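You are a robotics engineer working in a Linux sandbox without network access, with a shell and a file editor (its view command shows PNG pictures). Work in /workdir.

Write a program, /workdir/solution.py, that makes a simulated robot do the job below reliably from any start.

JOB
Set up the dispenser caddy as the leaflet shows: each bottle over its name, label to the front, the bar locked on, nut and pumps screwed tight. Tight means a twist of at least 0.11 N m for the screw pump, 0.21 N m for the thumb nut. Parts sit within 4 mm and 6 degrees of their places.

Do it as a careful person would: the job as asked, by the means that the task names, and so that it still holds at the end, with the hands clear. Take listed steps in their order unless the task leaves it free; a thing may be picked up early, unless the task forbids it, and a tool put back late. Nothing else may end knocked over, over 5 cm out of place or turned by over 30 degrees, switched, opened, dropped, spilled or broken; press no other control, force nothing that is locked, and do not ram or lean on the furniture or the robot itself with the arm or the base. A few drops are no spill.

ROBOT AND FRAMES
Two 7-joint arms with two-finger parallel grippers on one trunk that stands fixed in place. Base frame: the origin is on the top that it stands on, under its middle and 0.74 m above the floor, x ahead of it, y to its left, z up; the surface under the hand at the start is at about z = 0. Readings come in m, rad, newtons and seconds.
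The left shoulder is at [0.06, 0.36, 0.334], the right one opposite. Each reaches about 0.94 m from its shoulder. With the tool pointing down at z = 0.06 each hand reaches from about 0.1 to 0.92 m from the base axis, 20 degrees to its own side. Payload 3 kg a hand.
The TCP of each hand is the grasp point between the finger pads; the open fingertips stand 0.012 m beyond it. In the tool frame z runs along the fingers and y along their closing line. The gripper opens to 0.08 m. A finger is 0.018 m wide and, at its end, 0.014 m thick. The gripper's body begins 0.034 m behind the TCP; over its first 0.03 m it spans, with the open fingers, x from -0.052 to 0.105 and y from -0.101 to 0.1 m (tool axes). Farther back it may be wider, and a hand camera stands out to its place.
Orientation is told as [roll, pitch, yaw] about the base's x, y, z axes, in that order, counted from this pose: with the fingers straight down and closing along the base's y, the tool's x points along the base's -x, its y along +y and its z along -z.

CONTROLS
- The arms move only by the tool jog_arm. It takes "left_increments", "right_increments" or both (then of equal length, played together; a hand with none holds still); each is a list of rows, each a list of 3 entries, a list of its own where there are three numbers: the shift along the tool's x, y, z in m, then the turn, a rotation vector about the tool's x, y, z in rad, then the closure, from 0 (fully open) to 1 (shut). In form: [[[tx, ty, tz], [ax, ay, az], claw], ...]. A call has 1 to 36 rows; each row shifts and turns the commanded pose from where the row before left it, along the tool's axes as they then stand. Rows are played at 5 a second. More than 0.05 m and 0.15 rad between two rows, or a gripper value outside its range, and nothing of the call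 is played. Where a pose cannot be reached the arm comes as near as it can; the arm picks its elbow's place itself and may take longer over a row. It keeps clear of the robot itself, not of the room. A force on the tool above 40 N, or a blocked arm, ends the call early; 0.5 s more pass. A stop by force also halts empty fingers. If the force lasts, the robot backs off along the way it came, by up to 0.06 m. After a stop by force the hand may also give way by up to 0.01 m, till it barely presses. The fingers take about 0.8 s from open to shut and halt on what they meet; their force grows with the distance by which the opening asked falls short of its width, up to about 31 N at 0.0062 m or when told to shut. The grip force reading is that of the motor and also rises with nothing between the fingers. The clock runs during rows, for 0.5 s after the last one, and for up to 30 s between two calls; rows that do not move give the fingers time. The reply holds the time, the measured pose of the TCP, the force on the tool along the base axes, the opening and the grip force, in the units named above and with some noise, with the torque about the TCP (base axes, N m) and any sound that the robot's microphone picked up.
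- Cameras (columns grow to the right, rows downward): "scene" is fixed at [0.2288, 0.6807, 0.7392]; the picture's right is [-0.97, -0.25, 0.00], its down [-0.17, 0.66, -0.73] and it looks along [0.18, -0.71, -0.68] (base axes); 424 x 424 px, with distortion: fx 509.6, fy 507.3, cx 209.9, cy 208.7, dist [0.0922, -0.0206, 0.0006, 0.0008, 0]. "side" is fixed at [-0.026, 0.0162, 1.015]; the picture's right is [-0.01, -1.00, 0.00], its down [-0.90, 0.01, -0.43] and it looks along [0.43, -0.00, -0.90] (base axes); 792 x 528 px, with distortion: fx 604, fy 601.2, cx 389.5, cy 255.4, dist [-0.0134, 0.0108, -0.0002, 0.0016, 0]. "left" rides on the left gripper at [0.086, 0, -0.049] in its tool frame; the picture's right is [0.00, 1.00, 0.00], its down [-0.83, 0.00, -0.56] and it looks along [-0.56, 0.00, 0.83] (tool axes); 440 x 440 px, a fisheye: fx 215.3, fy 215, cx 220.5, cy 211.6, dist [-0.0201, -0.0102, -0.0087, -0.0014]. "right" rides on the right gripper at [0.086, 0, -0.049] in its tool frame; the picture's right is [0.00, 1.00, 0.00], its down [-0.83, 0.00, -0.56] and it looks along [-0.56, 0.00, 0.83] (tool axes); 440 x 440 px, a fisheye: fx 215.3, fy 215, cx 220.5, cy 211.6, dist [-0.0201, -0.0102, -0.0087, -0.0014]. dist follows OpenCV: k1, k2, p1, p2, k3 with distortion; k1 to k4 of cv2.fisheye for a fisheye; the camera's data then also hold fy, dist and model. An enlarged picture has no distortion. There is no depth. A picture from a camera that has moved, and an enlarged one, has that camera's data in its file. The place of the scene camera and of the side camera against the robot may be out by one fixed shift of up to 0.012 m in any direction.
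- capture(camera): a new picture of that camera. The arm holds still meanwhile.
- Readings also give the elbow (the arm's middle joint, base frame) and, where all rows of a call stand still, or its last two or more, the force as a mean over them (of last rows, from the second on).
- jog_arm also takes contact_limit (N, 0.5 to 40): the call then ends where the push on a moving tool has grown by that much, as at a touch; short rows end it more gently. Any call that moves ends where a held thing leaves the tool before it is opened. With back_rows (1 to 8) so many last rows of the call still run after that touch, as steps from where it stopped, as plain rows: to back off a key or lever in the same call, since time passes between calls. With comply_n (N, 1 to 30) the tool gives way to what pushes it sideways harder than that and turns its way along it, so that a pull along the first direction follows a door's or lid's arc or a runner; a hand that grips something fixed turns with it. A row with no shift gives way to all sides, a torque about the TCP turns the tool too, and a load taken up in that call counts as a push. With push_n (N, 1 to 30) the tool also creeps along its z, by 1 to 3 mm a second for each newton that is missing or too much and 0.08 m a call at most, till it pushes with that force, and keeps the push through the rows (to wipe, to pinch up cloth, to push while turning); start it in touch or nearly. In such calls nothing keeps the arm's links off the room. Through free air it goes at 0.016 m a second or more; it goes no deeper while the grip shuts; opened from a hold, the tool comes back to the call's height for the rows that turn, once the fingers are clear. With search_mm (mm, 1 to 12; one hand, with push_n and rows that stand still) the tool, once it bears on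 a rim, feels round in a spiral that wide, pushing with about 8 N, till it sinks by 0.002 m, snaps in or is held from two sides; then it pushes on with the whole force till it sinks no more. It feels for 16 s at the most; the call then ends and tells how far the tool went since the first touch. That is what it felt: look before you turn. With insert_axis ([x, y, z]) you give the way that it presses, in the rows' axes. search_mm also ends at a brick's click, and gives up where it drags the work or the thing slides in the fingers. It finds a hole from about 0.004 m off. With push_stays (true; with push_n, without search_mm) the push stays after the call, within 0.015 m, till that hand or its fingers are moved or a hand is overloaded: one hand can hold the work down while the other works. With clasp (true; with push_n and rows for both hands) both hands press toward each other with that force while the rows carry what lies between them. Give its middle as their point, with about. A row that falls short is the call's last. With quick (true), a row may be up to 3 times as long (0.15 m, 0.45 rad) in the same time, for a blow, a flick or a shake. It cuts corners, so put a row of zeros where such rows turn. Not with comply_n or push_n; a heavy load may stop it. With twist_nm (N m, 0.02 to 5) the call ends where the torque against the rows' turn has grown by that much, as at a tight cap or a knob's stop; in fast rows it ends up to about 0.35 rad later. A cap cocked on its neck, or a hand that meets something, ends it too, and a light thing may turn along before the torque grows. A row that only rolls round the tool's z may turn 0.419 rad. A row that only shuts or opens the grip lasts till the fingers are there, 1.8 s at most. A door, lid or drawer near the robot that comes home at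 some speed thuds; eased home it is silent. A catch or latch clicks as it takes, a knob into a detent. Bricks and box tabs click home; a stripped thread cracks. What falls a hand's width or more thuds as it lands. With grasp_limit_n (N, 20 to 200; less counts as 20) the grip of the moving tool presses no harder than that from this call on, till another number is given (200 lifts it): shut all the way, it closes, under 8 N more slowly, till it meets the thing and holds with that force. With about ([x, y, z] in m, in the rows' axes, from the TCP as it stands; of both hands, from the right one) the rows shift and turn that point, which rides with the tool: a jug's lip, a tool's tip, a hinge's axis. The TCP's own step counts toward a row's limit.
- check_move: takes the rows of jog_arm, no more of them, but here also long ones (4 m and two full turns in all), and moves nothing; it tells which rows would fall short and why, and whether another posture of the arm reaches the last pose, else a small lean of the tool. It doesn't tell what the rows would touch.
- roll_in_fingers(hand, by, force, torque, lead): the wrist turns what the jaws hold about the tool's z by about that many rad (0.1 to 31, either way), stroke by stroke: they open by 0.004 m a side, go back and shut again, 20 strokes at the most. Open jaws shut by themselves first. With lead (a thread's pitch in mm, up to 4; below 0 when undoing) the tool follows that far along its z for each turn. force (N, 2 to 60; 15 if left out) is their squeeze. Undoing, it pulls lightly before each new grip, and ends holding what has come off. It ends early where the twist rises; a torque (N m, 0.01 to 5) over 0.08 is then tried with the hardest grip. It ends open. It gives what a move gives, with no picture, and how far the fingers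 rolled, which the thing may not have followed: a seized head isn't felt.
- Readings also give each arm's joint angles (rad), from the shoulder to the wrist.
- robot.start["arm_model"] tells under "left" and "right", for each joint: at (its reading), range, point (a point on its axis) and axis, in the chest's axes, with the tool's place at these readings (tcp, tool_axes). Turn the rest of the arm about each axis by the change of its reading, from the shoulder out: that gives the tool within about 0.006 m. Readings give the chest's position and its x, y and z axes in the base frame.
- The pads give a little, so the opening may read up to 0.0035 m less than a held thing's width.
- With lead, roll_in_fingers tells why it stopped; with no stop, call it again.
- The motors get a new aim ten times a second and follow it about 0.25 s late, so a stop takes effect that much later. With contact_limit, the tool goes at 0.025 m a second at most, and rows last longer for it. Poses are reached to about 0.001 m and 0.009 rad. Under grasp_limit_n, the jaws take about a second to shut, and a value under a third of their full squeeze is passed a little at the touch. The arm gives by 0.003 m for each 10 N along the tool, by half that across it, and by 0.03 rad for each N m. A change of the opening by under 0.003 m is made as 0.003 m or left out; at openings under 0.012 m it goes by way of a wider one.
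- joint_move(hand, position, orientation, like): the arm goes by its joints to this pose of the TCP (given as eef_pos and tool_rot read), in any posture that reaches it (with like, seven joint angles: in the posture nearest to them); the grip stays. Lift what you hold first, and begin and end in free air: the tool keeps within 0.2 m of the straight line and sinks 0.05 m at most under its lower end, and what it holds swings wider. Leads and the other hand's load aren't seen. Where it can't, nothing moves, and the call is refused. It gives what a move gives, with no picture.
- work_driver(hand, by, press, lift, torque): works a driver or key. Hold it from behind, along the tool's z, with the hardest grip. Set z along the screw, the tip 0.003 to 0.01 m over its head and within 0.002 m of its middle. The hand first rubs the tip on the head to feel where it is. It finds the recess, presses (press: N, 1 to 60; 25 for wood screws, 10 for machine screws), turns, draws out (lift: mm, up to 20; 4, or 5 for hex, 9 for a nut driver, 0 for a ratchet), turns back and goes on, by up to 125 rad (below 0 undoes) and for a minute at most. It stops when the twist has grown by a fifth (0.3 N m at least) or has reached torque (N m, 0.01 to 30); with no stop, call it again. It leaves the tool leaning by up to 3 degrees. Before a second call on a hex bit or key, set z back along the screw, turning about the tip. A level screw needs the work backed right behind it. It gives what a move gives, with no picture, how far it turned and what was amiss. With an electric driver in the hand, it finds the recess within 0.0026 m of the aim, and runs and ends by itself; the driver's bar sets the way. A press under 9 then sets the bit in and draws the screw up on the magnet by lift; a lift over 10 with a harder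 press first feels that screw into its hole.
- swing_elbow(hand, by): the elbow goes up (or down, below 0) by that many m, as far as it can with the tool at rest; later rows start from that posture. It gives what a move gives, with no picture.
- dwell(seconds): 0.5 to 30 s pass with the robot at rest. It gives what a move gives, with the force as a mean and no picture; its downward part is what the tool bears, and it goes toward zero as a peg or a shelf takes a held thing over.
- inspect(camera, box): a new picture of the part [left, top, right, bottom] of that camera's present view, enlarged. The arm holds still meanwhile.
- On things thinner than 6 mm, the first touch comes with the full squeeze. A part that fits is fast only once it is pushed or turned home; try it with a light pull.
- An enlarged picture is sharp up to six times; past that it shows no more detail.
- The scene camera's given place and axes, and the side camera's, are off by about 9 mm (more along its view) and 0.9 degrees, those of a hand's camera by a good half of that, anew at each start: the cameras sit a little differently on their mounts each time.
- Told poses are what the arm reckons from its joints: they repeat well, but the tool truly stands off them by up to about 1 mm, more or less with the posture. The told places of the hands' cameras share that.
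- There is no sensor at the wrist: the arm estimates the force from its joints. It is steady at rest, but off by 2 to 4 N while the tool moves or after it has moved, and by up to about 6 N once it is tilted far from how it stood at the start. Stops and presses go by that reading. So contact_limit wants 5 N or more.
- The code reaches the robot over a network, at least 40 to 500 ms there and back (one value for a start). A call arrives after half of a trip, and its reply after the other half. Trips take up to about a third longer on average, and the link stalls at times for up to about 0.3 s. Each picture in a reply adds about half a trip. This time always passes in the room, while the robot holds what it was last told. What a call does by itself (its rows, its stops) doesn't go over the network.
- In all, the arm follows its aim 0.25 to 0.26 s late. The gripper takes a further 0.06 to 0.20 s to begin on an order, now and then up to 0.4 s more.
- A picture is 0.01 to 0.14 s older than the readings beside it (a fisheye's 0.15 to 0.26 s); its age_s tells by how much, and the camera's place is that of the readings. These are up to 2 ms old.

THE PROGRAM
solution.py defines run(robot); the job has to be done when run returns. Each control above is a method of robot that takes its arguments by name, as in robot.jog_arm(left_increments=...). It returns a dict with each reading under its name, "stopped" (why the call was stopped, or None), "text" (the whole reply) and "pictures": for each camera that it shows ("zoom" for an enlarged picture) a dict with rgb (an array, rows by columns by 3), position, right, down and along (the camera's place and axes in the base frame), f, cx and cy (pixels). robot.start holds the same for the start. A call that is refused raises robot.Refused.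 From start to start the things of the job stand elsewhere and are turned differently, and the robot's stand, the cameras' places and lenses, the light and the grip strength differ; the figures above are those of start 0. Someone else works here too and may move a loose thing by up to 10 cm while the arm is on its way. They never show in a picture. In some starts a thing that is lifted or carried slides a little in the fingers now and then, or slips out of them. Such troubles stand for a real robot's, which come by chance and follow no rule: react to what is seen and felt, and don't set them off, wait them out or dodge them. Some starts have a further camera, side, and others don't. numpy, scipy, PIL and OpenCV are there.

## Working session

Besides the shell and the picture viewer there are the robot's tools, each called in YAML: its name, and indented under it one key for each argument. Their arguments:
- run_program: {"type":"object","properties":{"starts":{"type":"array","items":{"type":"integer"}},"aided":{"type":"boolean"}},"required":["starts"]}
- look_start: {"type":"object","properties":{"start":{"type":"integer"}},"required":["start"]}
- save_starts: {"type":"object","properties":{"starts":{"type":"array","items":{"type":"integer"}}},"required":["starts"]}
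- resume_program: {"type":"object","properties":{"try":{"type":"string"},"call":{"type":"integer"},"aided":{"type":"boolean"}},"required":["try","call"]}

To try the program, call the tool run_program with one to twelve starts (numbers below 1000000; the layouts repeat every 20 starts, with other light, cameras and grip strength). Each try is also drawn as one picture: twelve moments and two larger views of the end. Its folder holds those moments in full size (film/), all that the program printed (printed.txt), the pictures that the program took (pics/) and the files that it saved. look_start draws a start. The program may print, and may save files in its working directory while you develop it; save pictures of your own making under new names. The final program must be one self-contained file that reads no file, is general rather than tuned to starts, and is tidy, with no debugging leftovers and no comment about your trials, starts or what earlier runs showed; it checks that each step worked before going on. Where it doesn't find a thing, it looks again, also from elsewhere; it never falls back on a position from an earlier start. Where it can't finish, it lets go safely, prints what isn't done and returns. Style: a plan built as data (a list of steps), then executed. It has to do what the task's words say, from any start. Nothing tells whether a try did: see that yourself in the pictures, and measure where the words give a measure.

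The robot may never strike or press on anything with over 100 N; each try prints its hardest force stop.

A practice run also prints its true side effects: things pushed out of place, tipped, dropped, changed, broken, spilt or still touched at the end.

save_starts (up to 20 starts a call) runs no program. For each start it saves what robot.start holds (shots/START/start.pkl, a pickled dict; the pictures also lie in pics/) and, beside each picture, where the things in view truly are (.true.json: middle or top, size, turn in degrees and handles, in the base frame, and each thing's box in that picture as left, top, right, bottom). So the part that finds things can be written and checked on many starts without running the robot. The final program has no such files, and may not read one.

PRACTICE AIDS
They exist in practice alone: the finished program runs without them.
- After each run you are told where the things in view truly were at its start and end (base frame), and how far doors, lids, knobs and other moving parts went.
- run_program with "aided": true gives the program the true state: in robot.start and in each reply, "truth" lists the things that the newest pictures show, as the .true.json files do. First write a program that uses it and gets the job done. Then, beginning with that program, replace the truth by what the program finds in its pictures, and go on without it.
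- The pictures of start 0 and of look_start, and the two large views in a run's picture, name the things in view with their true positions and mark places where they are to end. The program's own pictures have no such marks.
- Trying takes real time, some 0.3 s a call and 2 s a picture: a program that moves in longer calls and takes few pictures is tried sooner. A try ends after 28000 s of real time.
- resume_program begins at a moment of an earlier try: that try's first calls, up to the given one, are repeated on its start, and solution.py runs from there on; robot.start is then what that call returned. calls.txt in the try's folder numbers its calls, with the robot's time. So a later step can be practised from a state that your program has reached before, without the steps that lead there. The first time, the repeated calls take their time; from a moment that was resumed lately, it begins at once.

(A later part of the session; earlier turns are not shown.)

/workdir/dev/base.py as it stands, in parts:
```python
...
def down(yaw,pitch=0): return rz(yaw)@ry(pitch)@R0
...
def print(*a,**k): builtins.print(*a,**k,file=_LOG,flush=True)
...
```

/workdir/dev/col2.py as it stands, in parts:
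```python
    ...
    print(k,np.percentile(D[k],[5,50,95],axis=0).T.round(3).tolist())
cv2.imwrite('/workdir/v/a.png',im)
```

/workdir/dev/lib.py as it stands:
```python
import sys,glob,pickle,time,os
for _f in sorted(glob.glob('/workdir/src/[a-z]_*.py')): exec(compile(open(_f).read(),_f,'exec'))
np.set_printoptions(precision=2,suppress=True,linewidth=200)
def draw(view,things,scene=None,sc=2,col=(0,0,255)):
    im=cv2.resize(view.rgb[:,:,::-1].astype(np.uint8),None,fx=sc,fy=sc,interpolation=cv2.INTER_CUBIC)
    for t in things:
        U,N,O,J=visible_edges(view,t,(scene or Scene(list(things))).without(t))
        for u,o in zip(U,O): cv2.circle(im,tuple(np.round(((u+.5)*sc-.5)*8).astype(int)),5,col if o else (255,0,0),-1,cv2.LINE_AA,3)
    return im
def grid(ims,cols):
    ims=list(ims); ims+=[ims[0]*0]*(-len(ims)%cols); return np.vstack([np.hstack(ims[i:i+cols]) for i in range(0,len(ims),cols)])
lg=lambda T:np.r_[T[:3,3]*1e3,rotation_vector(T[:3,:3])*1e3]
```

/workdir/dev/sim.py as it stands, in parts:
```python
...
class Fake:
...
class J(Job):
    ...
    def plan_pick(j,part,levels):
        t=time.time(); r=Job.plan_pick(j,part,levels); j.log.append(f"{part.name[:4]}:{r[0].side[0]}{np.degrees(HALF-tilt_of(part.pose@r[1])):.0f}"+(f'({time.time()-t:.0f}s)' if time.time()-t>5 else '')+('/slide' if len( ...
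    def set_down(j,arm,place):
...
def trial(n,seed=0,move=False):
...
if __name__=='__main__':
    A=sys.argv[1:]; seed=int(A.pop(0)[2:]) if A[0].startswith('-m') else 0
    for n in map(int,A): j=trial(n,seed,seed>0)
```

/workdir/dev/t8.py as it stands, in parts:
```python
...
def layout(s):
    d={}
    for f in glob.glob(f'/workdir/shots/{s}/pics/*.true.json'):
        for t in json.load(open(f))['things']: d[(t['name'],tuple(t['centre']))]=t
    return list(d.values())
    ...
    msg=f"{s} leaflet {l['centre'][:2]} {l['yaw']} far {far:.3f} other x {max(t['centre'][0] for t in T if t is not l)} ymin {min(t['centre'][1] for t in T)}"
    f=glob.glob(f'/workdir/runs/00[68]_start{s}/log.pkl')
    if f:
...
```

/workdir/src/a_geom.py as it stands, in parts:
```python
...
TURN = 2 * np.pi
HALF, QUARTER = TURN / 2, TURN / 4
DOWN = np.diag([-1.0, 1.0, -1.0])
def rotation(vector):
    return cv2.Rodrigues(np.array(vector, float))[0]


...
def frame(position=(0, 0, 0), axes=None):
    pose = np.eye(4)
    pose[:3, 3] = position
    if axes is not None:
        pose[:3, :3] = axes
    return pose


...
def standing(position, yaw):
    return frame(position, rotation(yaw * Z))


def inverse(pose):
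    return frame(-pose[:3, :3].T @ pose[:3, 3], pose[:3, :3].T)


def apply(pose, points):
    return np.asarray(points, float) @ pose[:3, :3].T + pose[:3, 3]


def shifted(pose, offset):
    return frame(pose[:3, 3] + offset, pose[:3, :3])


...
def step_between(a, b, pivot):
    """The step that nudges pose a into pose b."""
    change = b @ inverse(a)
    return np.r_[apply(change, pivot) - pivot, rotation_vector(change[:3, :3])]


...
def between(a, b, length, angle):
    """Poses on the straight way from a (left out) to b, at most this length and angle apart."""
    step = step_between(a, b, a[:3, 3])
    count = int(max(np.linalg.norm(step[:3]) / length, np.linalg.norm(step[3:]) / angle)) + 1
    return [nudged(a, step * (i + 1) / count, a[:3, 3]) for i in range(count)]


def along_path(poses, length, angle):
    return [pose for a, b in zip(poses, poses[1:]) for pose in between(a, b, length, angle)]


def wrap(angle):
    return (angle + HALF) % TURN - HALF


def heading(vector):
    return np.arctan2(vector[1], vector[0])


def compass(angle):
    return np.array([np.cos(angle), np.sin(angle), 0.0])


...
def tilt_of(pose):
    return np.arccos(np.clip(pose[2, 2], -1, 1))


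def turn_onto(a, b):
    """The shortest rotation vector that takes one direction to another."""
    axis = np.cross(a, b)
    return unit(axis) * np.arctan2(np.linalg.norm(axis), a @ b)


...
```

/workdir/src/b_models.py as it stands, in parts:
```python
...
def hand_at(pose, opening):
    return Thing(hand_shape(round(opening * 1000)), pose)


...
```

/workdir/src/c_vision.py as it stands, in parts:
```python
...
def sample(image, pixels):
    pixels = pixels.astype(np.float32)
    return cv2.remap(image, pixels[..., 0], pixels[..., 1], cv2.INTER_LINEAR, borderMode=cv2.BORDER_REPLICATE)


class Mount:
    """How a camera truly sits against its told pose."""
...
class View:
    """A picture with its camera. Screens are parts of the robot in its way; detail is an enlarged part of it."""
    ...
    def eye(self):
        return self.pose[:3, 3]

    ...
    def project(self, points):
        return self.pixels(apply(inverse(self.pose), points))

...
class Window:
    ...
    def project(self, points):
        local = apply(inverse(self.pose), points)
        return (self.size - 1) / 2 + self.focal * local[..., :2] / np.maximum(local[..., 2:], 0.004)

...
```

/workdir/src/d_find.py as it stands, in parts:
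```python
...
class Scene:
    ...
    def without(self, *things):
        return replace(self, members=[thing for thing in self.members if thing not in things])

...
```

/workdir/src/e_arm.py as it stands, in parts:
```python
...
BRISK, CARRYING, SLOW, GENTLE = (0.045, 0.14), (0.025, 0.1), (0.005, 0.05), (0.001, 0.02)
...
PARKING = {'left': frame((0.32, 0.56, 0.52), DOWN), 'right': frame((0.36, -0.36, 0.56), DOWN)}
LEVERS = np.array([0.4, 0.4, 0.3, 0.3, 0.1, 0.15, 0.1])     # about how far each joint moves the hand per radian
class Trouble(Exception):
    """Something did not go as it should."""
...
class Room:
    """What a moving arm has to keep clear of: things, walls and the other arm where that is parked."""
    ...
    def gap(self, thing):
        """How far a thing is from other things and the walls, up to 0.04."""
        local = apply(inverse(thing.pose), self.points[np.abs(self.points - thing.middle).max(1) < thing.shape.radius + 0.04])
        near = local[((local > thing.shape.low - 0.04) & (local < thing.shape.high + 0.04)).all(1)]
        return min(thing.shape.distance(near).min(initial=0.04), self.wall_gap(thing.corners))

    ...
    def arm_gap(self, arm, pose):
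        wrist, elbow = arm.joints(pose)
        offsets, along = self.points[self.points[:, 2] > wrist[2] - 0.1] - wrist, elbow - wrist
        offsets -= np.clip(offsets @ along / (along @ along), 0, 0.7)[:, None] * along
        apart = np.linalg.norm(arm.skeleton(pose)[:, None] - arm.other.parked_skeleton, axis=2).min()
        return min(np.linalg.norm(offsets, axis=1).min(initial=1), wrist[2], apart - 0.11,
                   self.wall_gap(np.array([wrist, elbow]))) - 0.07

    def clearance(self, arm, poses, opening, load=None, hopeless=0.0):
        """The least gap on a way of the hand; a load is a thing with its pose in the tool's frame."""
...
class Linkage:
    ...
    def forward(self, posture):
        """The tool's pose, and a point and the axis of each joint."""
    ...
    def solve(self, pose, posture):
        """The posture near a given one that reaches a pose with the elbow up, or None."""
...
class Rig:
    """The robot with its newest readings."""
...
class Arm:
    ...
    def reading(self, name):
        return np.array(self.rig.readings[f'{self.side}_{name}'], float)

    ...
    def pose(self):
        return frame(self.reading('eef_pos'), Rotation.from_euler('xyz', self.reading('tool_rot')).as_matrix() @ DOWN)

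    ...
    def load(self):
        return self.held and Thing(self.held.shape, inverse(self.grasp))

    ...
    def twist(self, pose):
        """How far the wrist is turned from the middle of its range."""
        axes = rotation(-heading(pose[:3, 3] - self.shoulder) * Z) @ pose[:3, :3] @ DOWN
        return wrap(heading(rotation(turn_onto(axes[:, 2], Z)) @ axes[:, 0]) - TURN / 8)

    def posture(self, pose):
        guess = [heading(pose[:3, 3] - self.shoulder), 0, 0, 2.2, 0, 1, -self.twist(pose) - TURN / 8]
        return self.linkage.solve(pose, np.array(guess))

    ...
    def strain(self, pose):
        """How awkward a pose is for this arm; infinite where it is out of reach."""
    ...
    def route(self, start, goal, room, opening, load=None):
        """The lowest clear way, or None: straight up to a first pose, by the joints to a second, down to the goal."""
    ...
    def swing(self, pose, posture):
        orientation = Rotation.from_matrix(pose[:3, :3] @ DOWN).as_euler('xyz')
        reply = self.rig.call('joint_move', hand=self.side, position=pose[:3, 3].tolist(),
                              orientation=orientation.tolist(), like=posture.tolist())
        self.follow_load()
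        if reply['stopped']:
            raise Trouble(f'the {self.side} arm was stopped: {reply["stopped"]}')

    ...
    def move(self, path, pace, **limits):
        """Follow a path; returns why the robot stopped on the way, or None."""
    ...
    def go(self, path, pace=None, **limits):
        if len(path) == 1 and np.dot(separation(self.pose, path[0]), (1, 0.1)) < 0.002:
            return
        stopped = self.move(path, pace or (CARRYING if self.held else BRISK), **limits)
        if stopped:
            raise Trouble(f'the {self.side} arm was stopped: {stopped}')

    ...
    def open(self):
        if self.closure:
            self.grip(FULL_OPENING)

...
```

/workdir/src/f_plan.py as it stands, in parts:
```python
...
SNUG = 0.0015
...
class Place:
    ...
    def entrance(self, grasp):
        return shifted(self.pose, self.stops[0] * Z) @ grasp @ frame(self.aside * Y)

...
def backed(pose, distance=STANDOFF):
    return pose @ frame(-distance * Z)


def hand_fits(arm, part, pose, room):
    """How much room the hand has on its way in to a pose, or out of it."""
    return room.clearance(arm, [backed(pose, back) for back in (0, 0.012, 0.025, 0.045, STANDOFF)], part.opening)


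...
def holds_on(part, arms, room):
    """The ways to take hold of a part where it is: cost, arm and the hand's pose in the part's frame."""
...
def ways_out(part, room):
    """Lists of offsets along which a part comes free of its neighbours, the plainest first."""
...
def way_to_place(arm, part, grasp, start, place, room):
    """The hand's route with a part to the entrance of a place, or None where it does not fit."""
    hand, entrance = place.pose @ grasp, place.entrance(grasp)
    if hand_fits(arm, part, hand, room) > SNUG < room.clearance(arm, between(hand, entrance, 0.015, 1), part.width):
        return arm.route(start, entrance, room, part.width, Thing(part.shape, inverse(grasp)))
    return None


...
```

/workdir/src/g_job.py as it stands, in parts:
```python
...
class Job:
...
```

```bash
cd /workdir/dev && cat > d1.py <<'E'
import sys; __name__='x'; exec(open('sim.py').read())
def why(j,arm,goal):
    room=Room(j.scene); start=arm.pose; print('start',start[:3,3],start[:3,2],round(arm.twist(start),2),'goal',goal[:3,3])
    for h in (0,.2,.31,.43):
        up,over=(shifted(p,max(h-p[2,3],0)*Z) for p in (start,goal)); a,b=arm.posture(up),arm.posture(over)
        if a is None or b is None: print(h,'ik',a,b); continue
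        P=[arm.linkage.forward(q)[0] for q in np.linspace(a,b,8)]; U=between(start,up,.02,1)+between(over,goal,.02,1)
        print(h,'hand',np.array([room.gap(hand_at(p,arm.opening)) for p in P])*100,'arm',np.array([room.arm_gap(arm,p) for p in P])*100,'upright',round(room.clearance(arm,U,arm.opening),3),[arm.posture(p) is not None for p in U[::-3]])
o=Job.travel
def tr(j,arm,goal):
    try: o(j,arm,goal)
    except Trouble: why(j,arm,goal); raise
Job.travel=tr
for n in map(int,sys.argv[1:]): j=trial(n)
E
export OMP_NUM_THREADS=1; (python3 d1.py 10 8 1 > /tmp/s1.txt 2>&1 & python3 d1.py 13 4 > /tmp/s2.txt 2>&1; wait); cat /tmp/s1.txt /tmp/s2.txt | cut -c1-250
```

```text
start [ 0.36 -0.36  0.56] [ 0.  0. -1.] -0.79 goal [ 0.4  -0.38  0.36]
0 hand [3.9  3.64 3.36 3.08 2.78 2.48 2.19 1.9 ] arm [7.2  7.05 6.88 6.68 6.46 6.23 5.99 5.74] upright 0.019 [True]
0.2 hand [3.9  3.64 3.36 3.08 2.78 2.48 2.19 1.9 ] arm [7.2  7.05 6.88 6.68 6.46 6.23 5.99 5.74] upright 0.019 [True]
0.31 hand [3.9  3.64 3.36 3.08 2.78 2.48 2.19 1.9 ] arm [7.2  7.05 6.88 6.68 6.46 6.23 5.99 5.74] upright 0.019 [True]
0.43 hand [3.9  3.65 3.38 3.1  2.81 2.51 2.21 1.9 ] arm [7.2  7.06 6.89 6.7  6.49 6.25 6.   5.74] upright 0.019 [True, True]
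10 TROUBLE find the things on the ta: there is no clear way for the right arm 0s calls 8 wall 0.12 
start [ 0.46 -0.27  0.3 ] [ 0.08 -0.19 -0.98] -0.96 goal [0.32 0.56 0.52]
0 hand [4.   4.   1.45 1.77 4.   4.   4.   4.  ] arm [ 1.99 14.75 13.55 13.74 17.54 24.03 26.96 23.94] upright 0.02 [True]
0.2 hand [4.   4.   1.45 1.77 4.   4.   4.   4.  ] arm [ 1.99 14.75 13.55 13.74 17.54 24.03 26.96 23.94] upright 0.02 [True]
0.31 hand [4.   4.   1.55 1.89 4.   4.   4.   4.  ] arm [ 1.38 14.61 13.65 13.86 17.67 24.13 26.94 23.94] upright 0.014 [True]
0.43 hand [4.   4.   2.2  2.76 4.   4.   4.   4.  ] arm [-2.47 13.88 14.3  14.72 18.55 24.84 26.84 23.94] upright -0.001 [True, True, True]
8 TROUBLE screw a pump tight on the: there is no clear way for the left arm 30s calls 145 wall 0.22 sham:l15>cadd15 cond:r0>cadd0 body:r0>cadd0 bar:l0>cadd0 nut:l15(5s)>cadd15
   !no IK left [0.35 0.19 0.16]
   !no IK left [ 0.37 -0.04  0.19]
   !no IK left [ 0.37 -0.04  0.3 ]
start [ 0.37 -0.04  0.3 ] [ 0.  0. -1.] -1.87 goal [0.32 0.56 0.52]
0 ik None [-0.66 -0.7  -0.    2.23 -0.    1.61 -0.66]
0.2 ik None [-0.66 -0.7  -0.    2.23 -0.    1.61 -0.66]
0.31 ik None [-0.66 -0.7  -0.    2.23 -0.    1.61 -0.66]
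0.43 ik None [-0.66 -0.7  -0.    2.23 -0.    1.61 -0.66]
1 TROUBLE screw the nut tight: there is no clear way for the left arm 41s calls 159 wall 0.09 sham:l45>TABLE45 sham:l15>cadd15 cond:l45>cadd45 body:r0>cadd0 bar:r0>cadd0 nut:l0(8s)>cadd0
   !no IK left [0.45 0.09 0.09]
   !no IK left [0.45 0.09 0.09]
start [ 0.47 -0.26  0.3 ] [ 0.08 -0.19 -0.98] -0.97 goal [0.32 0.56 0.52]
0 hand [4.   4.   1.11 1.58 4.   4.   4.   4.  ] arm [ 2.62 15.43 13.24 13.56 17.45 23.96 26.96 23.94] upright 0.026 [True]
0.2 hand [4.   4.   1.11 1.58 4.   4.   4.   4.  ] arm [ 2.62 15.43 13.24 13.56 17.45 23.96 26.96 23.94] upright 0.026 [True]
0.31 hand [4.  4.  1.2 1.7 4.  4.  4.  4. ] arm [ 2.03 15.29 13.34 13.68 17.57 24.06 26.94 23.94] upright 0.02 [True]
0.43 hand [4.   4.   1.86 2.58 4.   4.   4.   4.  ] arm [-1.67 14.56 14.   14.55 18.46 24.77 26.85 23.94] upright -0.002 [True, True, True]
13 TROUBLE screw a pump tight on the: there is no clear way for the left arm 29s calls 140 wall 0.18 sham:l30>cadd30 cond:r15>cadd15 body:r15>cadd15 bar:r0>cadd0 nut:l0(8s)>cadd0
start [ 0.35 -0.22  0.3 ] [-0.07 -0.07 -1.  ] 1.11 goal [0.32 0.56 0.52]
0 hand [ 4.    4.    0.32 -1.07  1.69  4.    4.    4.  ] arm [ 1.3  11.86  8.45  7.4   9.88 15.13 22.14 23.94] upright 0.013 [True]
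0.2 hand [ 4.    4.    0.32 -1.07  1.69  4.    4.    4.  ] arm [ 1.3  11.86  8.45  7.4   9.88 15.13 22.14 23.94] upright 0.013 [True]
0.31 hand [ 4.    4.    0.4  -0.95  1.81  4.    4.    4.  ] arm [ 0.69 11.71  8.55  7.52 10.   15.23 22.2  23.94] upright 0.007 [True]
0.43 hand [ 4.    4.    1.09 -0.01  2.79  4.    4.    4.  ] arm [-2.99 10.91  9.31  8.54 11.06 16.09 22.67 23.94] upright -0.008 [True, True, True]
4 TROUBLE screw a pump tight on the: there is no clear way for the left arm 48s calls 155 wall 0.13 sham:l45>TABLE45 sham:l15>cadd15 cond:r15>cadd15 body:r0>cadd0 bar:r0>cadd0 nut:l0(11s)>cadd0
```

```bash
cd /workdir/dev && cat > d2.py <<'E'
import sys; __name__='x'; exec(open('sim.py').read())
rb=Fake(1); j=J(rb); a=j.arms[0]
def trace(pose,posture):
    self=a.linkage
    upright = np.array([0, 0, 1, 0, 0.16, 0, 0])
    for _ in range(20):
        tool, points, axes = self.forward(posture)
        miss = step_between(tool, pose, tool[:3, 3]) * np.repeat((300, 60), 3)
        jacobian = np.c_[300 * np.cross(axes, tool[:3, 3] - points), 60 * axes]
        step = np.linalg.solve(jacobian @ jacobian.T + np.diag(upright + 0.05), jacobian @ miss - upright * posture)
        posture = np.clip(posture + step / max(1, 2 * np.abs(step).max()), self.low + 0.06, self.high - 0.06)
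        if _%3==0: print(posture,np.linalg.norm(miss).round(2),np.abs(step).max().round(3))
a.linkage.solve=trace
a.posture(frame((.37,-.04,.3),rotation((-.91-1.085)*Z)@DOWN)); print()
a.posture(frame((.45,.09,.09),rotation(-2.1*Z)@rotation(.52*Y)@DOWN))
E
python3 d2.py; cd ..; cat > solution.py <<'E'
import sys,time; sys.path.insert(0,'/workdir/dev')
exec(open('/workdir/dev/lib.py').read())
def run(robot):
    t0=time.time(); rig=Rig(robot); a=rig.arms['right']; pose=frame((.45,-.38,.4),DOWN)
    a.go([shifted(a.pose,(.4-a.pose[2,3])*Z)]); a.swing(pose,a.posture(pose)); a.go([shifted(pose,-.0*Y)])
    s=a.move([shifted(pose,-.42*Y)],SLOW,contact_limit=7); print('wall at',round(a.pose[1,3]-.103,3),s and s[:60],time.strftime('%H:%M:%S',time.localtime(t0)),time.strftime('%H:%M:%S')); a.go([pose])
E
```

```text
[-0.77 -0.3   0.01  2.56  0.02  0.93  1.58] 279.08 3.126
[-0.14 -0.86  0.05  2.97  0.1   1.04  2.02] 185.94 3.413
[ 0.37 -0.76  0.09  2.9   0.11  0.97  2.02] 176.71 3.524
[ 0.6  -0.52  0.11  2.72  0.06  0.89  2.02] 180.69 3.359
[ 0.71 -0.35  0.1   2.56 -0.01  0.89  2.02] 185.83 3.316
[ 0.78 -0.23  0.09  2.43 -0.04  0.95  2.02] 189.64 3.262
[ 0.85 -0.18  0.04  2.38 -0.04  0.91  0.52] 126.45 2.093

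[-0.46 -0.21  0.01  2.59  0.11  0.71  1.99] 220.11 2.452
[-0.06 -0.3   0.09  2.98 -0.07  0.08  2.02] 152.79 3.87
[-0.72 -0.22  0.71  2.92 -1.04 -0.13  2.02] 181.89 9.087
[ 0.14 -0.03  0.19  2.83 -0.42  0.24  0.62] 157.61 2.896
[ 0.76  0.32 -0.02  2.35 -0.79  0.77 -0.7 ] 29.37 0.324
[ 0.77  0.32 -0.05  2.36 -0.78  0.74 -0.72] 0.0 0.0
[ 0.77  0.32 -0.05  2.36 -0.78  0.74 -0.72] 0.0 0.0
```

run_program:
  starts: [10,4,17,7]
  aided: true

```text
start 10: the program ran to its end; ended at 15 s after 4 calls; force stops 0; side effects: none; picture: runs/026_start10/film.png
truly, at the start (base frame, m): dispenser caddy middle [0.362, 0.131, 0.059], turned 121.0 degrees; shampoo bottle middle [0.247, 0.591, 0.056], turned 124.0 degrees; conditioner bottle middle [0.246, 0.361, 0.056], turned -87.0 degrees; body wash bottle middle [0.408, 0.308, 0.056], turned -174.0 degrees; locking bar middle [0.166, 0.164, 0.015], turned -77.0 degrees; screw pump middle [0.317, -0.083, 0.076], turned -77.0 degrees; screw pump middle [0.34, -0.144, 0.076], turned -69.0 degrees; screw pump middle [0.388, -0.264, 0.011], turned 66.0 degrees; thumb nut middle [0.213, -0.015, 0.011], turned -70.0 degrees; leaflet middle [0.587, 0.228, 0.133], turned -87.0 degrees; pump stand middle [0.348, -0.14, 0.047], turned -69.0 degrees
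truly, at the end (base frame, m): dispenser caddy middle [0.362, 0.131, 0.059], turned 121.0 degrees; shampoo bottle middle [0.247, 0.591, 0.056], turned 124.0 degrees; conditioner bottle middle [0.246, 0.361, 0.056], turned -87.0 degrees; body wash bottle middle [0.408, 0.308, 0.056], turned -174.0 degrees; locking bar middle [0.166, 0.164, 0.015], turned -77.0 degrees; screw pump middle [0.317, -0.083, 0.076], turned -77.0 degrees; screw pump middle [0.34, -0.144, 0.076], turned -69.0 degrees; screw pump middle [0.388, -0.264, 0.011], turned 66.0 degrees; thumb nut middle [0.213, -0.015, 0.011], turned -70.0 degrees; leaflet middle [0.587, 0.228, 0.133], turned -87.0 degrees; pump stand middle [0.348, -0.14, 0.047], turned -69.0 degrees
wall at -0.653 stopped in row 36 (right hand): the force on the tool change 06:20:07 06:20:13

start 4: the program ran to its end; ended at 16 s after 5 calls; force stops 0; side effects: none; picture: runs/026_start4/film.png
truly, at the start (base frame, m): dispenser caddy middle [0.327, 0.064, 0.059], turned -77.0 degrees; shampoo bottle middle [0.223, 0.414, 0.056], turned -128.0 degrees; conditioner bottle middle [0.262, 0.285, 0.056], turned -91.0 degrees; body wash bottle middle [0.342, 0.247, 0.056], turned -95.0 degrees; locking bar middle [0.18, 0.123, 0.015], turned -85.0 degrees; screw pump middle [0.353, -0.143, 0.076], turned -84.0 degrees; screw pump middle [0.369, -0.206, 0.076], turned -76.0 degrees; screw pump middle [0.41, -0.356, 0.011], turned -95.0 degrees; thumb nut middle [0.225, -0.077, 0.011], turned -9.0 degrees; leaflet middle [0.515, 0.129, 0.133], turned -88.0 degrees; pump stand middle [0.378, -0.204, 0.047], turned -76.0 degrees
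truly, at the end (base frame, m): dispenser caddy middle [0.327, 0.064, 0.059], turned -77.0 degrees; shampoo bottle middle [0.223, 0.414, 0.056], turned -128.0 degrees; conditioner bottle middle [0.262, 0.285, 0.056], turned -91.0 degrees; body wash bottle middle [0.342, 0.247, 0.056], turned -95.0 degrees; locking bar middle [0.18, 0.123, 0.015], turned -85.0 degrees; screw pump middle [0.353, -0.143, 0.076], turned -84.0 degrees; screw pump middle [0.369, -0.206, 0.076], turned -76.0 degrees; screw pump middle [0.41, -0.356, 0.011], turned -95.0 degrees; thumb nut middle [0.225, -0.077, 0.011], turned -9.0 degrees; leaflet middle [0.515, 0.129, 0.133], turned -88.0 degrees; pump stand middle [0.378, -0.204, 0.047], turned -76.0 degrees
wall at -0.703 stopped in row 12 (right hand): the force on the tool change 06:20:08 06:20:14

start 17: the program ran to its end; ended at 17 s after 5 calls; force stops 0; side effects: none; picture: runs/026_start17/film.png
truly, at the start (base frame, m): dispenser caddy middle [0.393, 0.112, 0.059], turned -109.0 degrees; shampoo bottle middle [0.226, 0.433, 0.056], turned 112.0 degrees; conditioner bottle middle [0.219, 0.324, 0.056], turned -34.0 degrees; body wash bottle middle [0.38, 0.308, 0.056], turned -57.0 degrees; locking bar middle [0.216, 0.104, 0.015], turned -87.0 degrees; screw pump middle [0.395, -0.114, 0.075], turned 164.0 degrees; screw pump middle [0.367, -0.218, 0.076], turned -99.0 degrees; screw pump middle [0.351, -0.34, 0.011], turned 14.0 degrees; thumb nut middle [0.267, -0.09, 0.011], turned 177.0 degrees; leaflet middle [0.634, 0.07, 0.133], turned -84.0 degrees; pump stand middle [0.376, -0.219, 0.047], turned -99.0 degrees
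truly, at the end (base frame, m): dispenser caddy middle [0.393, 0.112, 0.059], turned -109.0 degrees; shampoo bottle middle [0.226, 0.433, 0.056], turned 112.0 degrees; conditioner bottle middle [0.219, 0.324, 0.056], turned -34.0 degrees; body wash bottle middle [0.38, 0.308, 0.056], turned -57.0 degrees; locking bar middle [0.216, 0.104, 0.015], turned -87.0 degrees; screw pump middle [0.395, -0.114, 0.075], turned 164.0 degrees; screw pump middle [0.367, -0.218, 0.076], turned -99.0 degrees; screw pump middle [0.351, -0.34, 0.011], turned 14.0 degrees; thumb nut middle [0.267, -0.09, 0.011], turned 177.0 degrees; leaflet middle [0.634, 0.07, 0.133], turned -84.0 degrees; pump stand middle [0.376, -0.219, 0.047], turned -99.0 degrees
wall at -0.703 stopped in row 11 (right hand): the force on the tool change 06:20:08 06:20:14

start 7: the program ran to its end; ended at 23 s after 6 calls; force stops 1, the hardest at 40 N; side effects: none; picture: runs/026_start7/film.png
truly, at the start (base frame, m): dispenser caddy middle [0.34, -0.054, 0.059], turned -82.0 degrees; shampoo bottle middle [0.271, 0.279, 0.056], turned -65.0 degrees; conditioner bottle middle [0.122, 0.123, 0.056], turned -106.0 degrees; body wash bottle middle [0.215, 0.12, 0.056], turned 3.0 degrees; locking bar middle [0.133, -0.106, 0.015], turned -118.0 degrees; screw pump middle [0.256, -0.292, 0.076], turned -98.0 degrees; screw pump middle [0.256, -0.357, 0.076], turned -90.0 degrees; screw pump middle [0.24, -0.51, 0.011], turned -125.0 degrees; thumb nut middle [0.241, -0.218, 0.011], turned -72.0 degrees; leaflet middle [0.529, -0.035, 0.133], turned -94.0 degrees; pump stand middle [0.265, -0.357, 0.047], turned -90.0 degrees
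truly, at the end (base frame, m): dispenser caddy middle [0.34, -0.054, 0.059], turned -82.0 degrees; shampoo bottle middle [0.271, 0.279, 0.056], turned -65.0 degrees; conditioner bottle middle [0.122, 0.123, 0.056], turned -106.0 degrees; body wash bottle middle [0.215, 0.12, 0.056], turned 3.0 degrees; locking bar middle [0.133, -0.106, 0.015], turned -118.0 degrees; screw pump middle [0.256, -0.292, 0.076], turned -98.0 degrees; screw pump middle [0.256, -0.357, 0.076], turned -90.0 degrees; screw pump middle [0.24, -0.51, 0.011], turned -125.0 degrees; thumb nut middle [0.241, -0.218, 0.011], turned -72.0 degrees; leaflet middle [0.529, -0.035, 0.133], turned -94.0 degrees; pump stand middle [0.265, -0.357, 0.047], turned -90.0 degrees
wall at -0.853 stopped in row 5 (right hand): the force on the tool passed  06:20:08 06:20:17
```

```bash
cd /workdir
python3 -c "
import pickle,numpy as np
np.set_printoptions(precision=2,suppress=True,linewidth=200)
for n in (1,):
    s=pickle.load(open(f'shots/{n}/start.pkl','rb'))
    for h in ('left','right'):
        m=s['arm_model'][h]; print(np.array(m['at']),np.array(m['range']).T,np.array(m['axis']).T,sep='\n')
"
```

```text
[ 0.18 -0.15  0.08  2.23  0.01  1.06  0.25]
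[[-2.86 -1.73 -2.86  0.1  -2.86 -0.58 -3.65]
 [ 2.86  1.73  2.86  3.04  2.86  3.12  2.08]]
[[ 0.    0.18  0.15  0.26 -0.84  0.25  0.  ]
 [ 0.    0.98 -0.03  0.97  0.22  0.97 -0.  ]
 [-1.    0.   -0.99  0.01  0.49 -0.    1.  ]]
[ 0.17 -0.06  0.1   2.13  0.01  1.07  0.27]
[[-2.86 -1.73 -2.86  0.1  -2.86 -0.58 -3.65]
 [ 2.86  1.73  2.86  3.04  2.86  3.12  2.08]]
[[ 0.   -0.17 -0.06 -0.27  0.84 -0.27 -0.  ]
 [ 0.    0.99 -0.01  0.96  0.24  0.96 -0.  ]
 [ 1.    0.    1.   -0.01 -0.48  0.   -1.  ]]
```

```bash
cd /workdir && cat > dev/ed.py <<'E'
class Ed:
    def __init__(s,name): s.p='/workdir/'+(name if '/' in name else __import__('glob').glob(f'/workdir/src/{name}_*.py')[0][9:]); s.s=open(s.p).read()
    def __call__(s,a,b):
        assert a in s.s,'NOT FOUND: '+a; s.s=s.s.replace(a,b); s.save()
    def between(s,a,b,new):
        i=s.s.index(a); k=s.s.index(b,i) if b else len(s.s); s.s=s.s[:i]+new+s.s[k:]; s.save()
    def save(s): open(s.p,'w').write(s.s)
E
cd dev && python3 - <<'E'
from ed import Ed
e=Ed('e')
e("return wrap(heading(rotation(turn_onto(axes[:, 2], Z)) @ axes[:, 0]) - TURN / 8)","return wrap(self.linkage.sense * heading(rotation(turn_onto(axes[:, 2], Z)) @ axes[:, 0]) - TURN / 8)")
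e("guess = [heading(","guess = [self.linkage.sense * heading(")
e("        self.tool = frame(np.add","        self.sense = np.sign(self.axes[0, 2])\n        self.tool = frame(np.add")
e("points[:, 1].min() - self.scene.right,","points[:, 1].min() - self.scene.right + OVERHANG,")
e("FULL_OPENING = 0.08\n","FULL_OPENING = 0.08\nOVERHANG = 0.08     # how far the arm may go beyond the right side of the table\n")
e("(0.38 - apart) / 0.1","(0.48 - apart) / 0.12")
e.between("    def route(self","    def swing(self",'''    def route(self, start, goal, room, opening, load=None):
        """The lowest clear way, or None: straight up to a first pose, by the joints to the last but one, and down."""
        for height, bulge in itertools.product((0, 0.06, 0.1, 0.14, 0.17, 0.2, 0.23, 0.27, 0.31, 0.36, 0.43), (0, 0.08)):
            stops = [shifted(pose, max(height - pose[2, 3], 0) * Z) for pose in (start, goal)]
            postures = [self.posture(pose) for pose in stops]
            if bulge and all(posture is not None for posture in postures):
                midway = self.linkage.forward(np.mean(postures, 0))[0]
                stops.insert(1, shifted(midway, bulge * compass(heading(midway[:3, 3] - self.shoulder))))
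                postures.insert(1, self.posture(stops[1]))
            if any(posture is None for posture in postures):
                continue
            poses = (self.linkage.forward(posture)[0] for a, b in zip(postures, postures[1:])
                     for posture in np.linspace(a, b, int(np.abs(b - a) @ LEVERS / 0.03) + 2))
            needed = 0.02 if height < 0.3 else min(0.02, room.clearance(self, stops[:1], opening, load) - 0.005)
            if room.clearance(self, poses, opening, load, needed) > needed:
                upright = between(start, stops[0], 0.02, 1) + between(stops[-1], goal, 0.02, 1)
                clear = room.clearance(self, upright, opening) > 0.003
                return stops + [goal] if clear and all(self.posture(pose) is not None for pose in upright[::-3]) else None
        return None

    def travel(self, route):
        self.go(route[:1])
        posture = self.posture(route[0])
        if np.abs(self.reading('joint angles') - posture).max() > 0.25:
            self.swing(route[0], posture)
        for stop in route[1:-1]:
            last, posture = posture, self.posture(stop)
            for halt in np.linspace(last, posture, int(np.abs(posture - last)[:6].max() / 0.7) + 2)[1:-1]:
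                self.swing(self.linkage.forward(halt)[0], halt)
            self.swing(stop, posture)
        self.go(route[-1:])

''')
E
cat > runsim.sh <<'E'
export OMP_NUM_THREADS=1; cd /workdir/dev; M=$1; (timeout 570 python3 sim.py $M 13 1 2 3 4 10 11 12 14 0 > /tmp/s1.txt 2>&1 & timeout 570 python3 sim.py $M 5 6 7 8 9 15 16 17 18 19 > /tmp/s2.txt 2>&1; wait); cat /tmp/s1.txt /tmp/s2.txt | cut -c1-330
E
sed -i "s/if A\[0\].startswith/if A[0].startswith/; s/(f'({time.time()-t:.0f}s)' if time.time()-t>5/(f'({time.time()-t:.0f}s)' if time.time()-t>15/" sim.py; bash runsim.sh
```

```text
13 OK 55s calls 295 wall 0.14 sham:l30>cadd30 cond:r15>cadd15 body:r30>cadd30 bar:r0>cadd0 nut:r15>cadd15 pump:r0>sham0 rrrrr pump:r0>cond0 rrrrr pump:r0>body0 rrrrr
1 OK 68s calls 334 wall 0.05 sham:l45>TABLE45 sham:l15>cadd15 cond:l45>cadd45 body:l15>cadd15 bar:l0>cadd0 nut:l0>cadd0 pump:l15>sham15 lllll pump:l0>cond0 lllll pump:r30>TABLE30 pump:r45>body45 rrrrr
2 OK 86s calls 360 wall 0.10 sham:l45>cadd45 cond:r45>TABLE45 cond:r0>TABLE0 cond:r0>cadd0 body:r15>cadd15 bar:r0>cadd0 nut:l0>cadd0 pump:r15>sham15 rrrrr pump:r0>cond0 rrrrr pump:r45>pump45 pump:r15>body15 rrrrr
3 TROUBLE screw a pump tight on the: there is no way to take the pump and put it down 50s calls 261 wall 0.12 sham:r30>cadd30 cond:r15>cadd15 body:r15>cadd15 bar:l15>cadd15 nut:l15>cadd15 pump:l15>sham15 lllll pump:l0>cond0 lllll
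4 OK 67s calls 351 wall 0.09 sham:l45>TABLE45 sham:l15>cadd15 cond:r15>cadd15 body:l15>cadd15 bar:l30>cadd30 nut:l15>cadd15 pump:r15>sham15 rrrrr pump:r15>cond15 rrrrr pump:r30>pump60 pump:r15>body15 rrrrr
10 TROUBLE lay the bar over the neck: there is no way to take the bar and put it down 21s calls 114 wall 0.11 sham:l15>cadd15 cond:l45>TABLE45 cond:l15>TABLE15 cond:l15>cadd15 body:l15>cadd15
11 OK 62s calls 324 wall 0.08 sham:l30>cadd30 cond:r30>TABLE30 cond:r0>cadd0 body:r15>cadd15 bar:r0>cadd0 nut:l15>cadd15 pump:r15>sham15 rrrrr pump:r15>cond15 rrrrr pump:r45>body45 rrrrr
12 OK 74s calls 322 wall 0.16 sham:l15>cadd15 cond:l30>cadd30 body:l15>TABLE15 body:l0>cadd0 bar:r0>cadd0 nut:l15>cadd15 pump:r0>sham0 rrrrr pump:r0>cond0 rrrrr pump:r0>body0 rrrrr
14 TROUBLE screw a pump tight on the: there is no way to take the pump and put it down 60s calls 245 wall 0.11 sham:l0>cadd0 cond:l30>cadd30 body:r15>cadd15 bar:r0>cadd0 nut:r15>cadd15 pump:r15>sham15 rrrrr pump:r0>cond0 rrrrr
5 OK 179s calls 349 wall 0.07 sham:l0>cadd0 cond:r15>cadd15 body:l0>cadd0 bar:l15>cadd15 nut:l0>cadd0 pump:l0>sham0 lllll pump:l0>cond0 lllll pump:r30>TABLE30 pump:r15(108s)>TABLE15 pump:r45>pump45 pump:r0>body0 rrrrr
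6 TROUBLE screw a pump tight on the: the pump does not stay in its place 68s calls 333 wall 0.09 sham:r15>cadd15 cond:r15>cadd15 body:l0>cadd0 bar:l0>cadd0 nut:l15>cadd15 pump:r15>sham15 rrrrr pump:r15>cond15 rrrrr pump:r30>TABLE30 pump:r0>TABLE0 pump:r0>TABLE0 pump:r0>TABLE0 pump:r0>TABLE0 pump:r0>TABLE0
7 TROUBLE stand the conditioner ove: the conditioner bottle does not stay in its place 20s calls 132 wall 0.17 sham:l45>cadd45 cond:r15>TABLE15 cond:r0>TABLE0 cond:r0>TABLE0 cond:r0>TABLE0 cond:r0>TABLE0 cond:r0>TABLE0
8 OK 58s calls 341 wall 0.06 sham:l15>cadd15 cond:r15>cadd15 body:l0>cadd0 bar:l0>cadd0 nut:r30>cadd30 pump:r0>sham0 rrrrr pump:r0>cond0 rrrrr pump:r0>TABLE0 pump:r45>pump45 pump:r0>body0 rrrrr
9 OK 50s calls 301 wall 0.13 sham:l30>cadd30 cond:r15>cadd15 body:r15>cadd15 bar:l0>cadd0 nut:l15>cadd15 pump:r15>sham15 rrrrr pump:r15>cond15 rrrrr pump:r15>body15 rrrrr
15 OK 64s calls 313 wall 0.09 sham:l30>cadd30 cond:r15>cadd15 body:r0>cadd0 bar:r0>cadd0 nut:l0>cadd0 pump:r15>sham15 lllll pump:r0>cond0 rrrrr pump:r45>body45 rrrrr
16 TROUBLE lay the bar over the neck: there is no way to take the bar and put it down 28s calls 116 wall 0.20 sham:l45>cadd45 cond:l30>TABLE30 cond:l15>cadd15 body:l15>TABLE15 body:l15>cadd15
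17 TROUBLE screw a pump tight on the: there is no way to take the pump and put it down 75s calls 267 wall 0.09 sham:l45>TABLE45 sham:l15>cadd15 cond:l45>cadd45 body:l15>cadd15 bar:l15>cadd15 nut:l15>cadd15 pump:r15>sham15 rrrrl pump:l0>cond0 lllll
```

```bash
cd /workdir/dev && cat > d1.py <<'E'
import sys,collections; __name__='x'; exec(open('sim.py').read())
def diag(j,part,levels):
    room=Room(j.scene.without(part)); holds=list(holds_on(part,j.arms,Room(j.scene))); ways=list(itertools.islice(ways_out(part,room),5))
    print(' DIAG',part.name,part.pose[:3,3],'z',part.pose[:3,2],'x',part.pose[:3,0],'holds',len(holds),collections.Counter((a.side[0],round(np.degrees(HALF-tilt_of(part.pose@g)))) for c,a,g in holds),'ways',[w[-1].round(2).tolist() for w in ways],'gap',room.gap(part))
    for places in levels:
        C=collections.Counter(); opts=[(c+a.strain(p.pose@g),a,g,p) for c,a,g in holds for p in places]; opts=sorted([o for o in opts if o[0]<np.inf],key=lambda o:o[0])[:150]
        for c,arm,grasp,place in opts:
            hand=part.pose@grasp; out=next((P for P in ([shifted(hand,o) for o in w] for w in ways) if room.clearance(arm,along_path([hand]+P,.012,1),part.width)>SNUG),None); h2=place.pose@grasp
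            k='out' if not out else 'fits' if hand_fits(arm,part,h2,room)<=SNUG else 'entr' if room.clearance(arm,between(h2,place.entrance(grasp),.015,1),part.width)<=SNUG else 'ikpick' if arm.posture(hand) is None else 'ikplace' if arm.posture(h2) is None else 'route' if not way_to_place(arm,part,grasp,out[-1],place,room) else 'approach' if not arm.route(PARKING[arm.side],backed(hand),Room(j.scene),part.opening) else 'ok'
            C[arm.side[0]+k]+=1
        print('   places',len(places),dict(C))
o=J.plan_pick
def pp(j,part,levels):
    if sum(l.startswith(part.name[:4]) and 'TABLE' in l for l in j.log)>1: diag(j,part,levels); raise Trouble('loop')
    try: return o(j,part,levels)
    except Trouble: diag(j,part,levels); raise
J.plan_pick=pp
A=sys.argv[1:]; seed=int(A.pop(0)[2:]) if A[0].startswith('-m') else 0
for n in map(int,A): j=trial(n,seed,seed>0)
E
export OMP_NUM_THREADS=1; (python3 d1.py 10 7 3 16 > /tmp/s1.txt 2>&1 & python3 d1.py 14 17 > /tmp/s2.txt 2>&1; wait); cat /tmp/s1.txt /tmp/s2.txt | grep -v TROUBLE| cut -c1-450
```

```text
 DIAG conditioner bottle [0.34 0.51 0.  ] z [0. 0. 1.] x [0.87 0.5  0.  ] holds 44 Counter({('l', 15): 12, ('l', 30): 12, ('l', 45): 12, ('l', 0): 8}) ways [[0.0, 0.0, 0.03], [0.0, 0.0, 0.04], [0.0, 0.0, 0.06], [0.02, 0.0, 0.04], [0.02, 0.01, 0.04]] gap 0.04
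   places 1 {'lok': 4, 'lfits': 32}
   places 24 {'lok': 133, 'likpick': 12, 'lfits': 2, 'likplace': 3}
   places 24 {'lfits': 54, 'lok': 12, 'likpick': 6}
 DIAG conditioner bottle [ 0.44 -0.52  0.  ] z [0. 0. 1.] x [1. 0. 0.] holds 38 Counter({('r', 15): 12, ('r', 45): 10, ('r', 30): 10, ('r', 0): 6}) ways [[0.0, 0.0, 0.03], [0.0, 0.0, 0.04], [0.0, 0.0, 0.06], [0.02, 0.0, 0.04], [0.02, 0.01, 0.04]] gap 0.04
   places 1 {'rfits': 28}
   places 24 {'rok': 150}
   places 24 {'rfits': 68}
 DIAG pump [ 0.43 -0.35  0.02] z [-1.    0.08  0.  ] x [-0.03 -0.39 -0.92] holds 0 Counter() ways [[0.0, 0.0, 0.04], [-0.02, 0.0, 0.04], [0.02, -0.0, 0.04], [0.02, 0.0, 0.04], [-0.02, 0.01, 0.04]] gap 0.005706109446063423
   places 1 {}
   places 36 {}
   places 12 {}
 DIAG bar [0.23 0.12 0.01] z [0. 0. 1.] x [ 0.16 -0.99  0.  ] holds 14 Counter({('r', 15): 4, ('l', 0): 2, ('l', 15): 2, ('l', 30): 2, ('r', 0): 2, ('r', 30): 2}) ways [[0.0, 0.0, 0.03], [0.0, 0.0, 0.04], [0.0, 0.0, 0.06], [0.02, 0.0, 0.04], [0.02, 0.01, 0.04]] gap -1.734723475976807e-18
   places 1 {}
   places 12 {'lfits': 60, 'rfits': 6}
   places 0 {}
 DIAG pump [ 0.43 -0.39  0.02] z [-0.72 -0.69  0.  ] x [ 0.27 -0.28 -0.92] holds 0 Counter() ways [[0.0, 0.0, 0.04], [-0.01, -0.01, 0.04], [0.01, 0.01, 0.04], [0.02, 0.0, 0.04], [0.02, 0.01, 0.04]] gap 0.0038321624343961853
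   places 1 {}
   places 36 {}
   places 12 {}
 DIAG pump [ 0.34 -0.36  0.02] z [-0.83 -0.56  0.  ] x [ 0.22 -0.32 -0.92] holds 2 Counter({('l', 15): 2}) ways [[0.0, 0.0, 0.04], [-0.02, -0.01, 0.04], [0.02, 0.01, 0.04], [0.02, 0.0, 0.04], [0.02, 0.01, 0.04]] gap 0.004522319322391404
   places 1 {}
   places 36 {}
   places 12 {'lapproach': 1, 'lroute': 3, 'likplace': 2}
```

```bash
cd /workdir/dev && cat > t9.py <<'E'
from t8 import *
ims=[]
for s in range(20):
    T=layout(s); st=[t for t in T if t['name']=='pump stand'][0]; P=standing(np.r_[st['centre'][:2],0],np.radians(st['yaw']))
    print(s,[((apply(inverse(P),t['centre'])*1e3).round().tolist(),(t['yaw']-st['yaw']+180)%360-180) for t in T if t['name']=='screw pump' and (t['tilt']>3 or abs(apply(inverse(P),t['centre'])[0])>.08)],sum(t['name']=='screw pump' for t in T))
    f=glob.glob(f'/workdir/runs/00[68]_start{s}/log.pkl')
    if f:
        L=pickle.load(open(f[0],'rb')); v=[View(i['pic'],Mount(),[]) for i in L['items'] if i['tag']=='survey']; v=min(v,key=lambda v:abs(v.eye[1]+.38))
        G=np.stack(np.meshgrid(np.arange(.12,-.12,-.0008),np.arange(-.05,.25,.0008),.015,indexing='xy'),-1)[:,:,0][...,[1,0,2]]
        im=sample(v.rgb,v.project(apply(P,G)))[...,::-1].astype(np.uint8).copy(); cv2.putText(im,str(s),(5,20),0,.7,(0,0,255),2); ims.append(im)
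cv2.imwrite('/workdir/v/a.png',grid(ims,6))
E
python3 t9.py
```

```text
0 [([-98.0, -22.0, 21.0], 103.0), ([107.0, 9.0, 11.0], 153.0)] 3
1 [([163.0, 21.0, 11.0], 33.0)] 3
2 [([189.0, -1.0, 11.0], 81.0)] 3
3 [([133.0, 14.0, 11.0], 38.0)] 3
4 [([155.0, -6.0, 11.0], -19.0)] 3
5 [([210.0, -26.0, 11.0], -176.0)] 3
6 [([185.0, 61.0, 11.0], -75.0)] 3
7 [([153.0, -25.0, 11.0], -35.0)] 3
8 [([150.0, -95.0, 11.0], 129.0)] 3
9 [] 3
10 [([130.0, -7.0, 11.0], 135.0)] 3
11 [([144.0, -2.0, 11.0], 129.0)] 3
12 [] 3
13 [] 3
14 [([104.0, 10.0, 13.0], -174.0)] 3
15 [([120.0, -18.0, 11.0], 123.0)] 3
16 [([141.0, -5.0, 11.0], -14.0)] 3
17 [([-107.0, 2.0, 75.0], -97.0), ([123.0, -6.0, 11.0], 113.0)] 3
18 [] 3
19 [([101.0, -8.0, 11.0], 138.0)] 3
```

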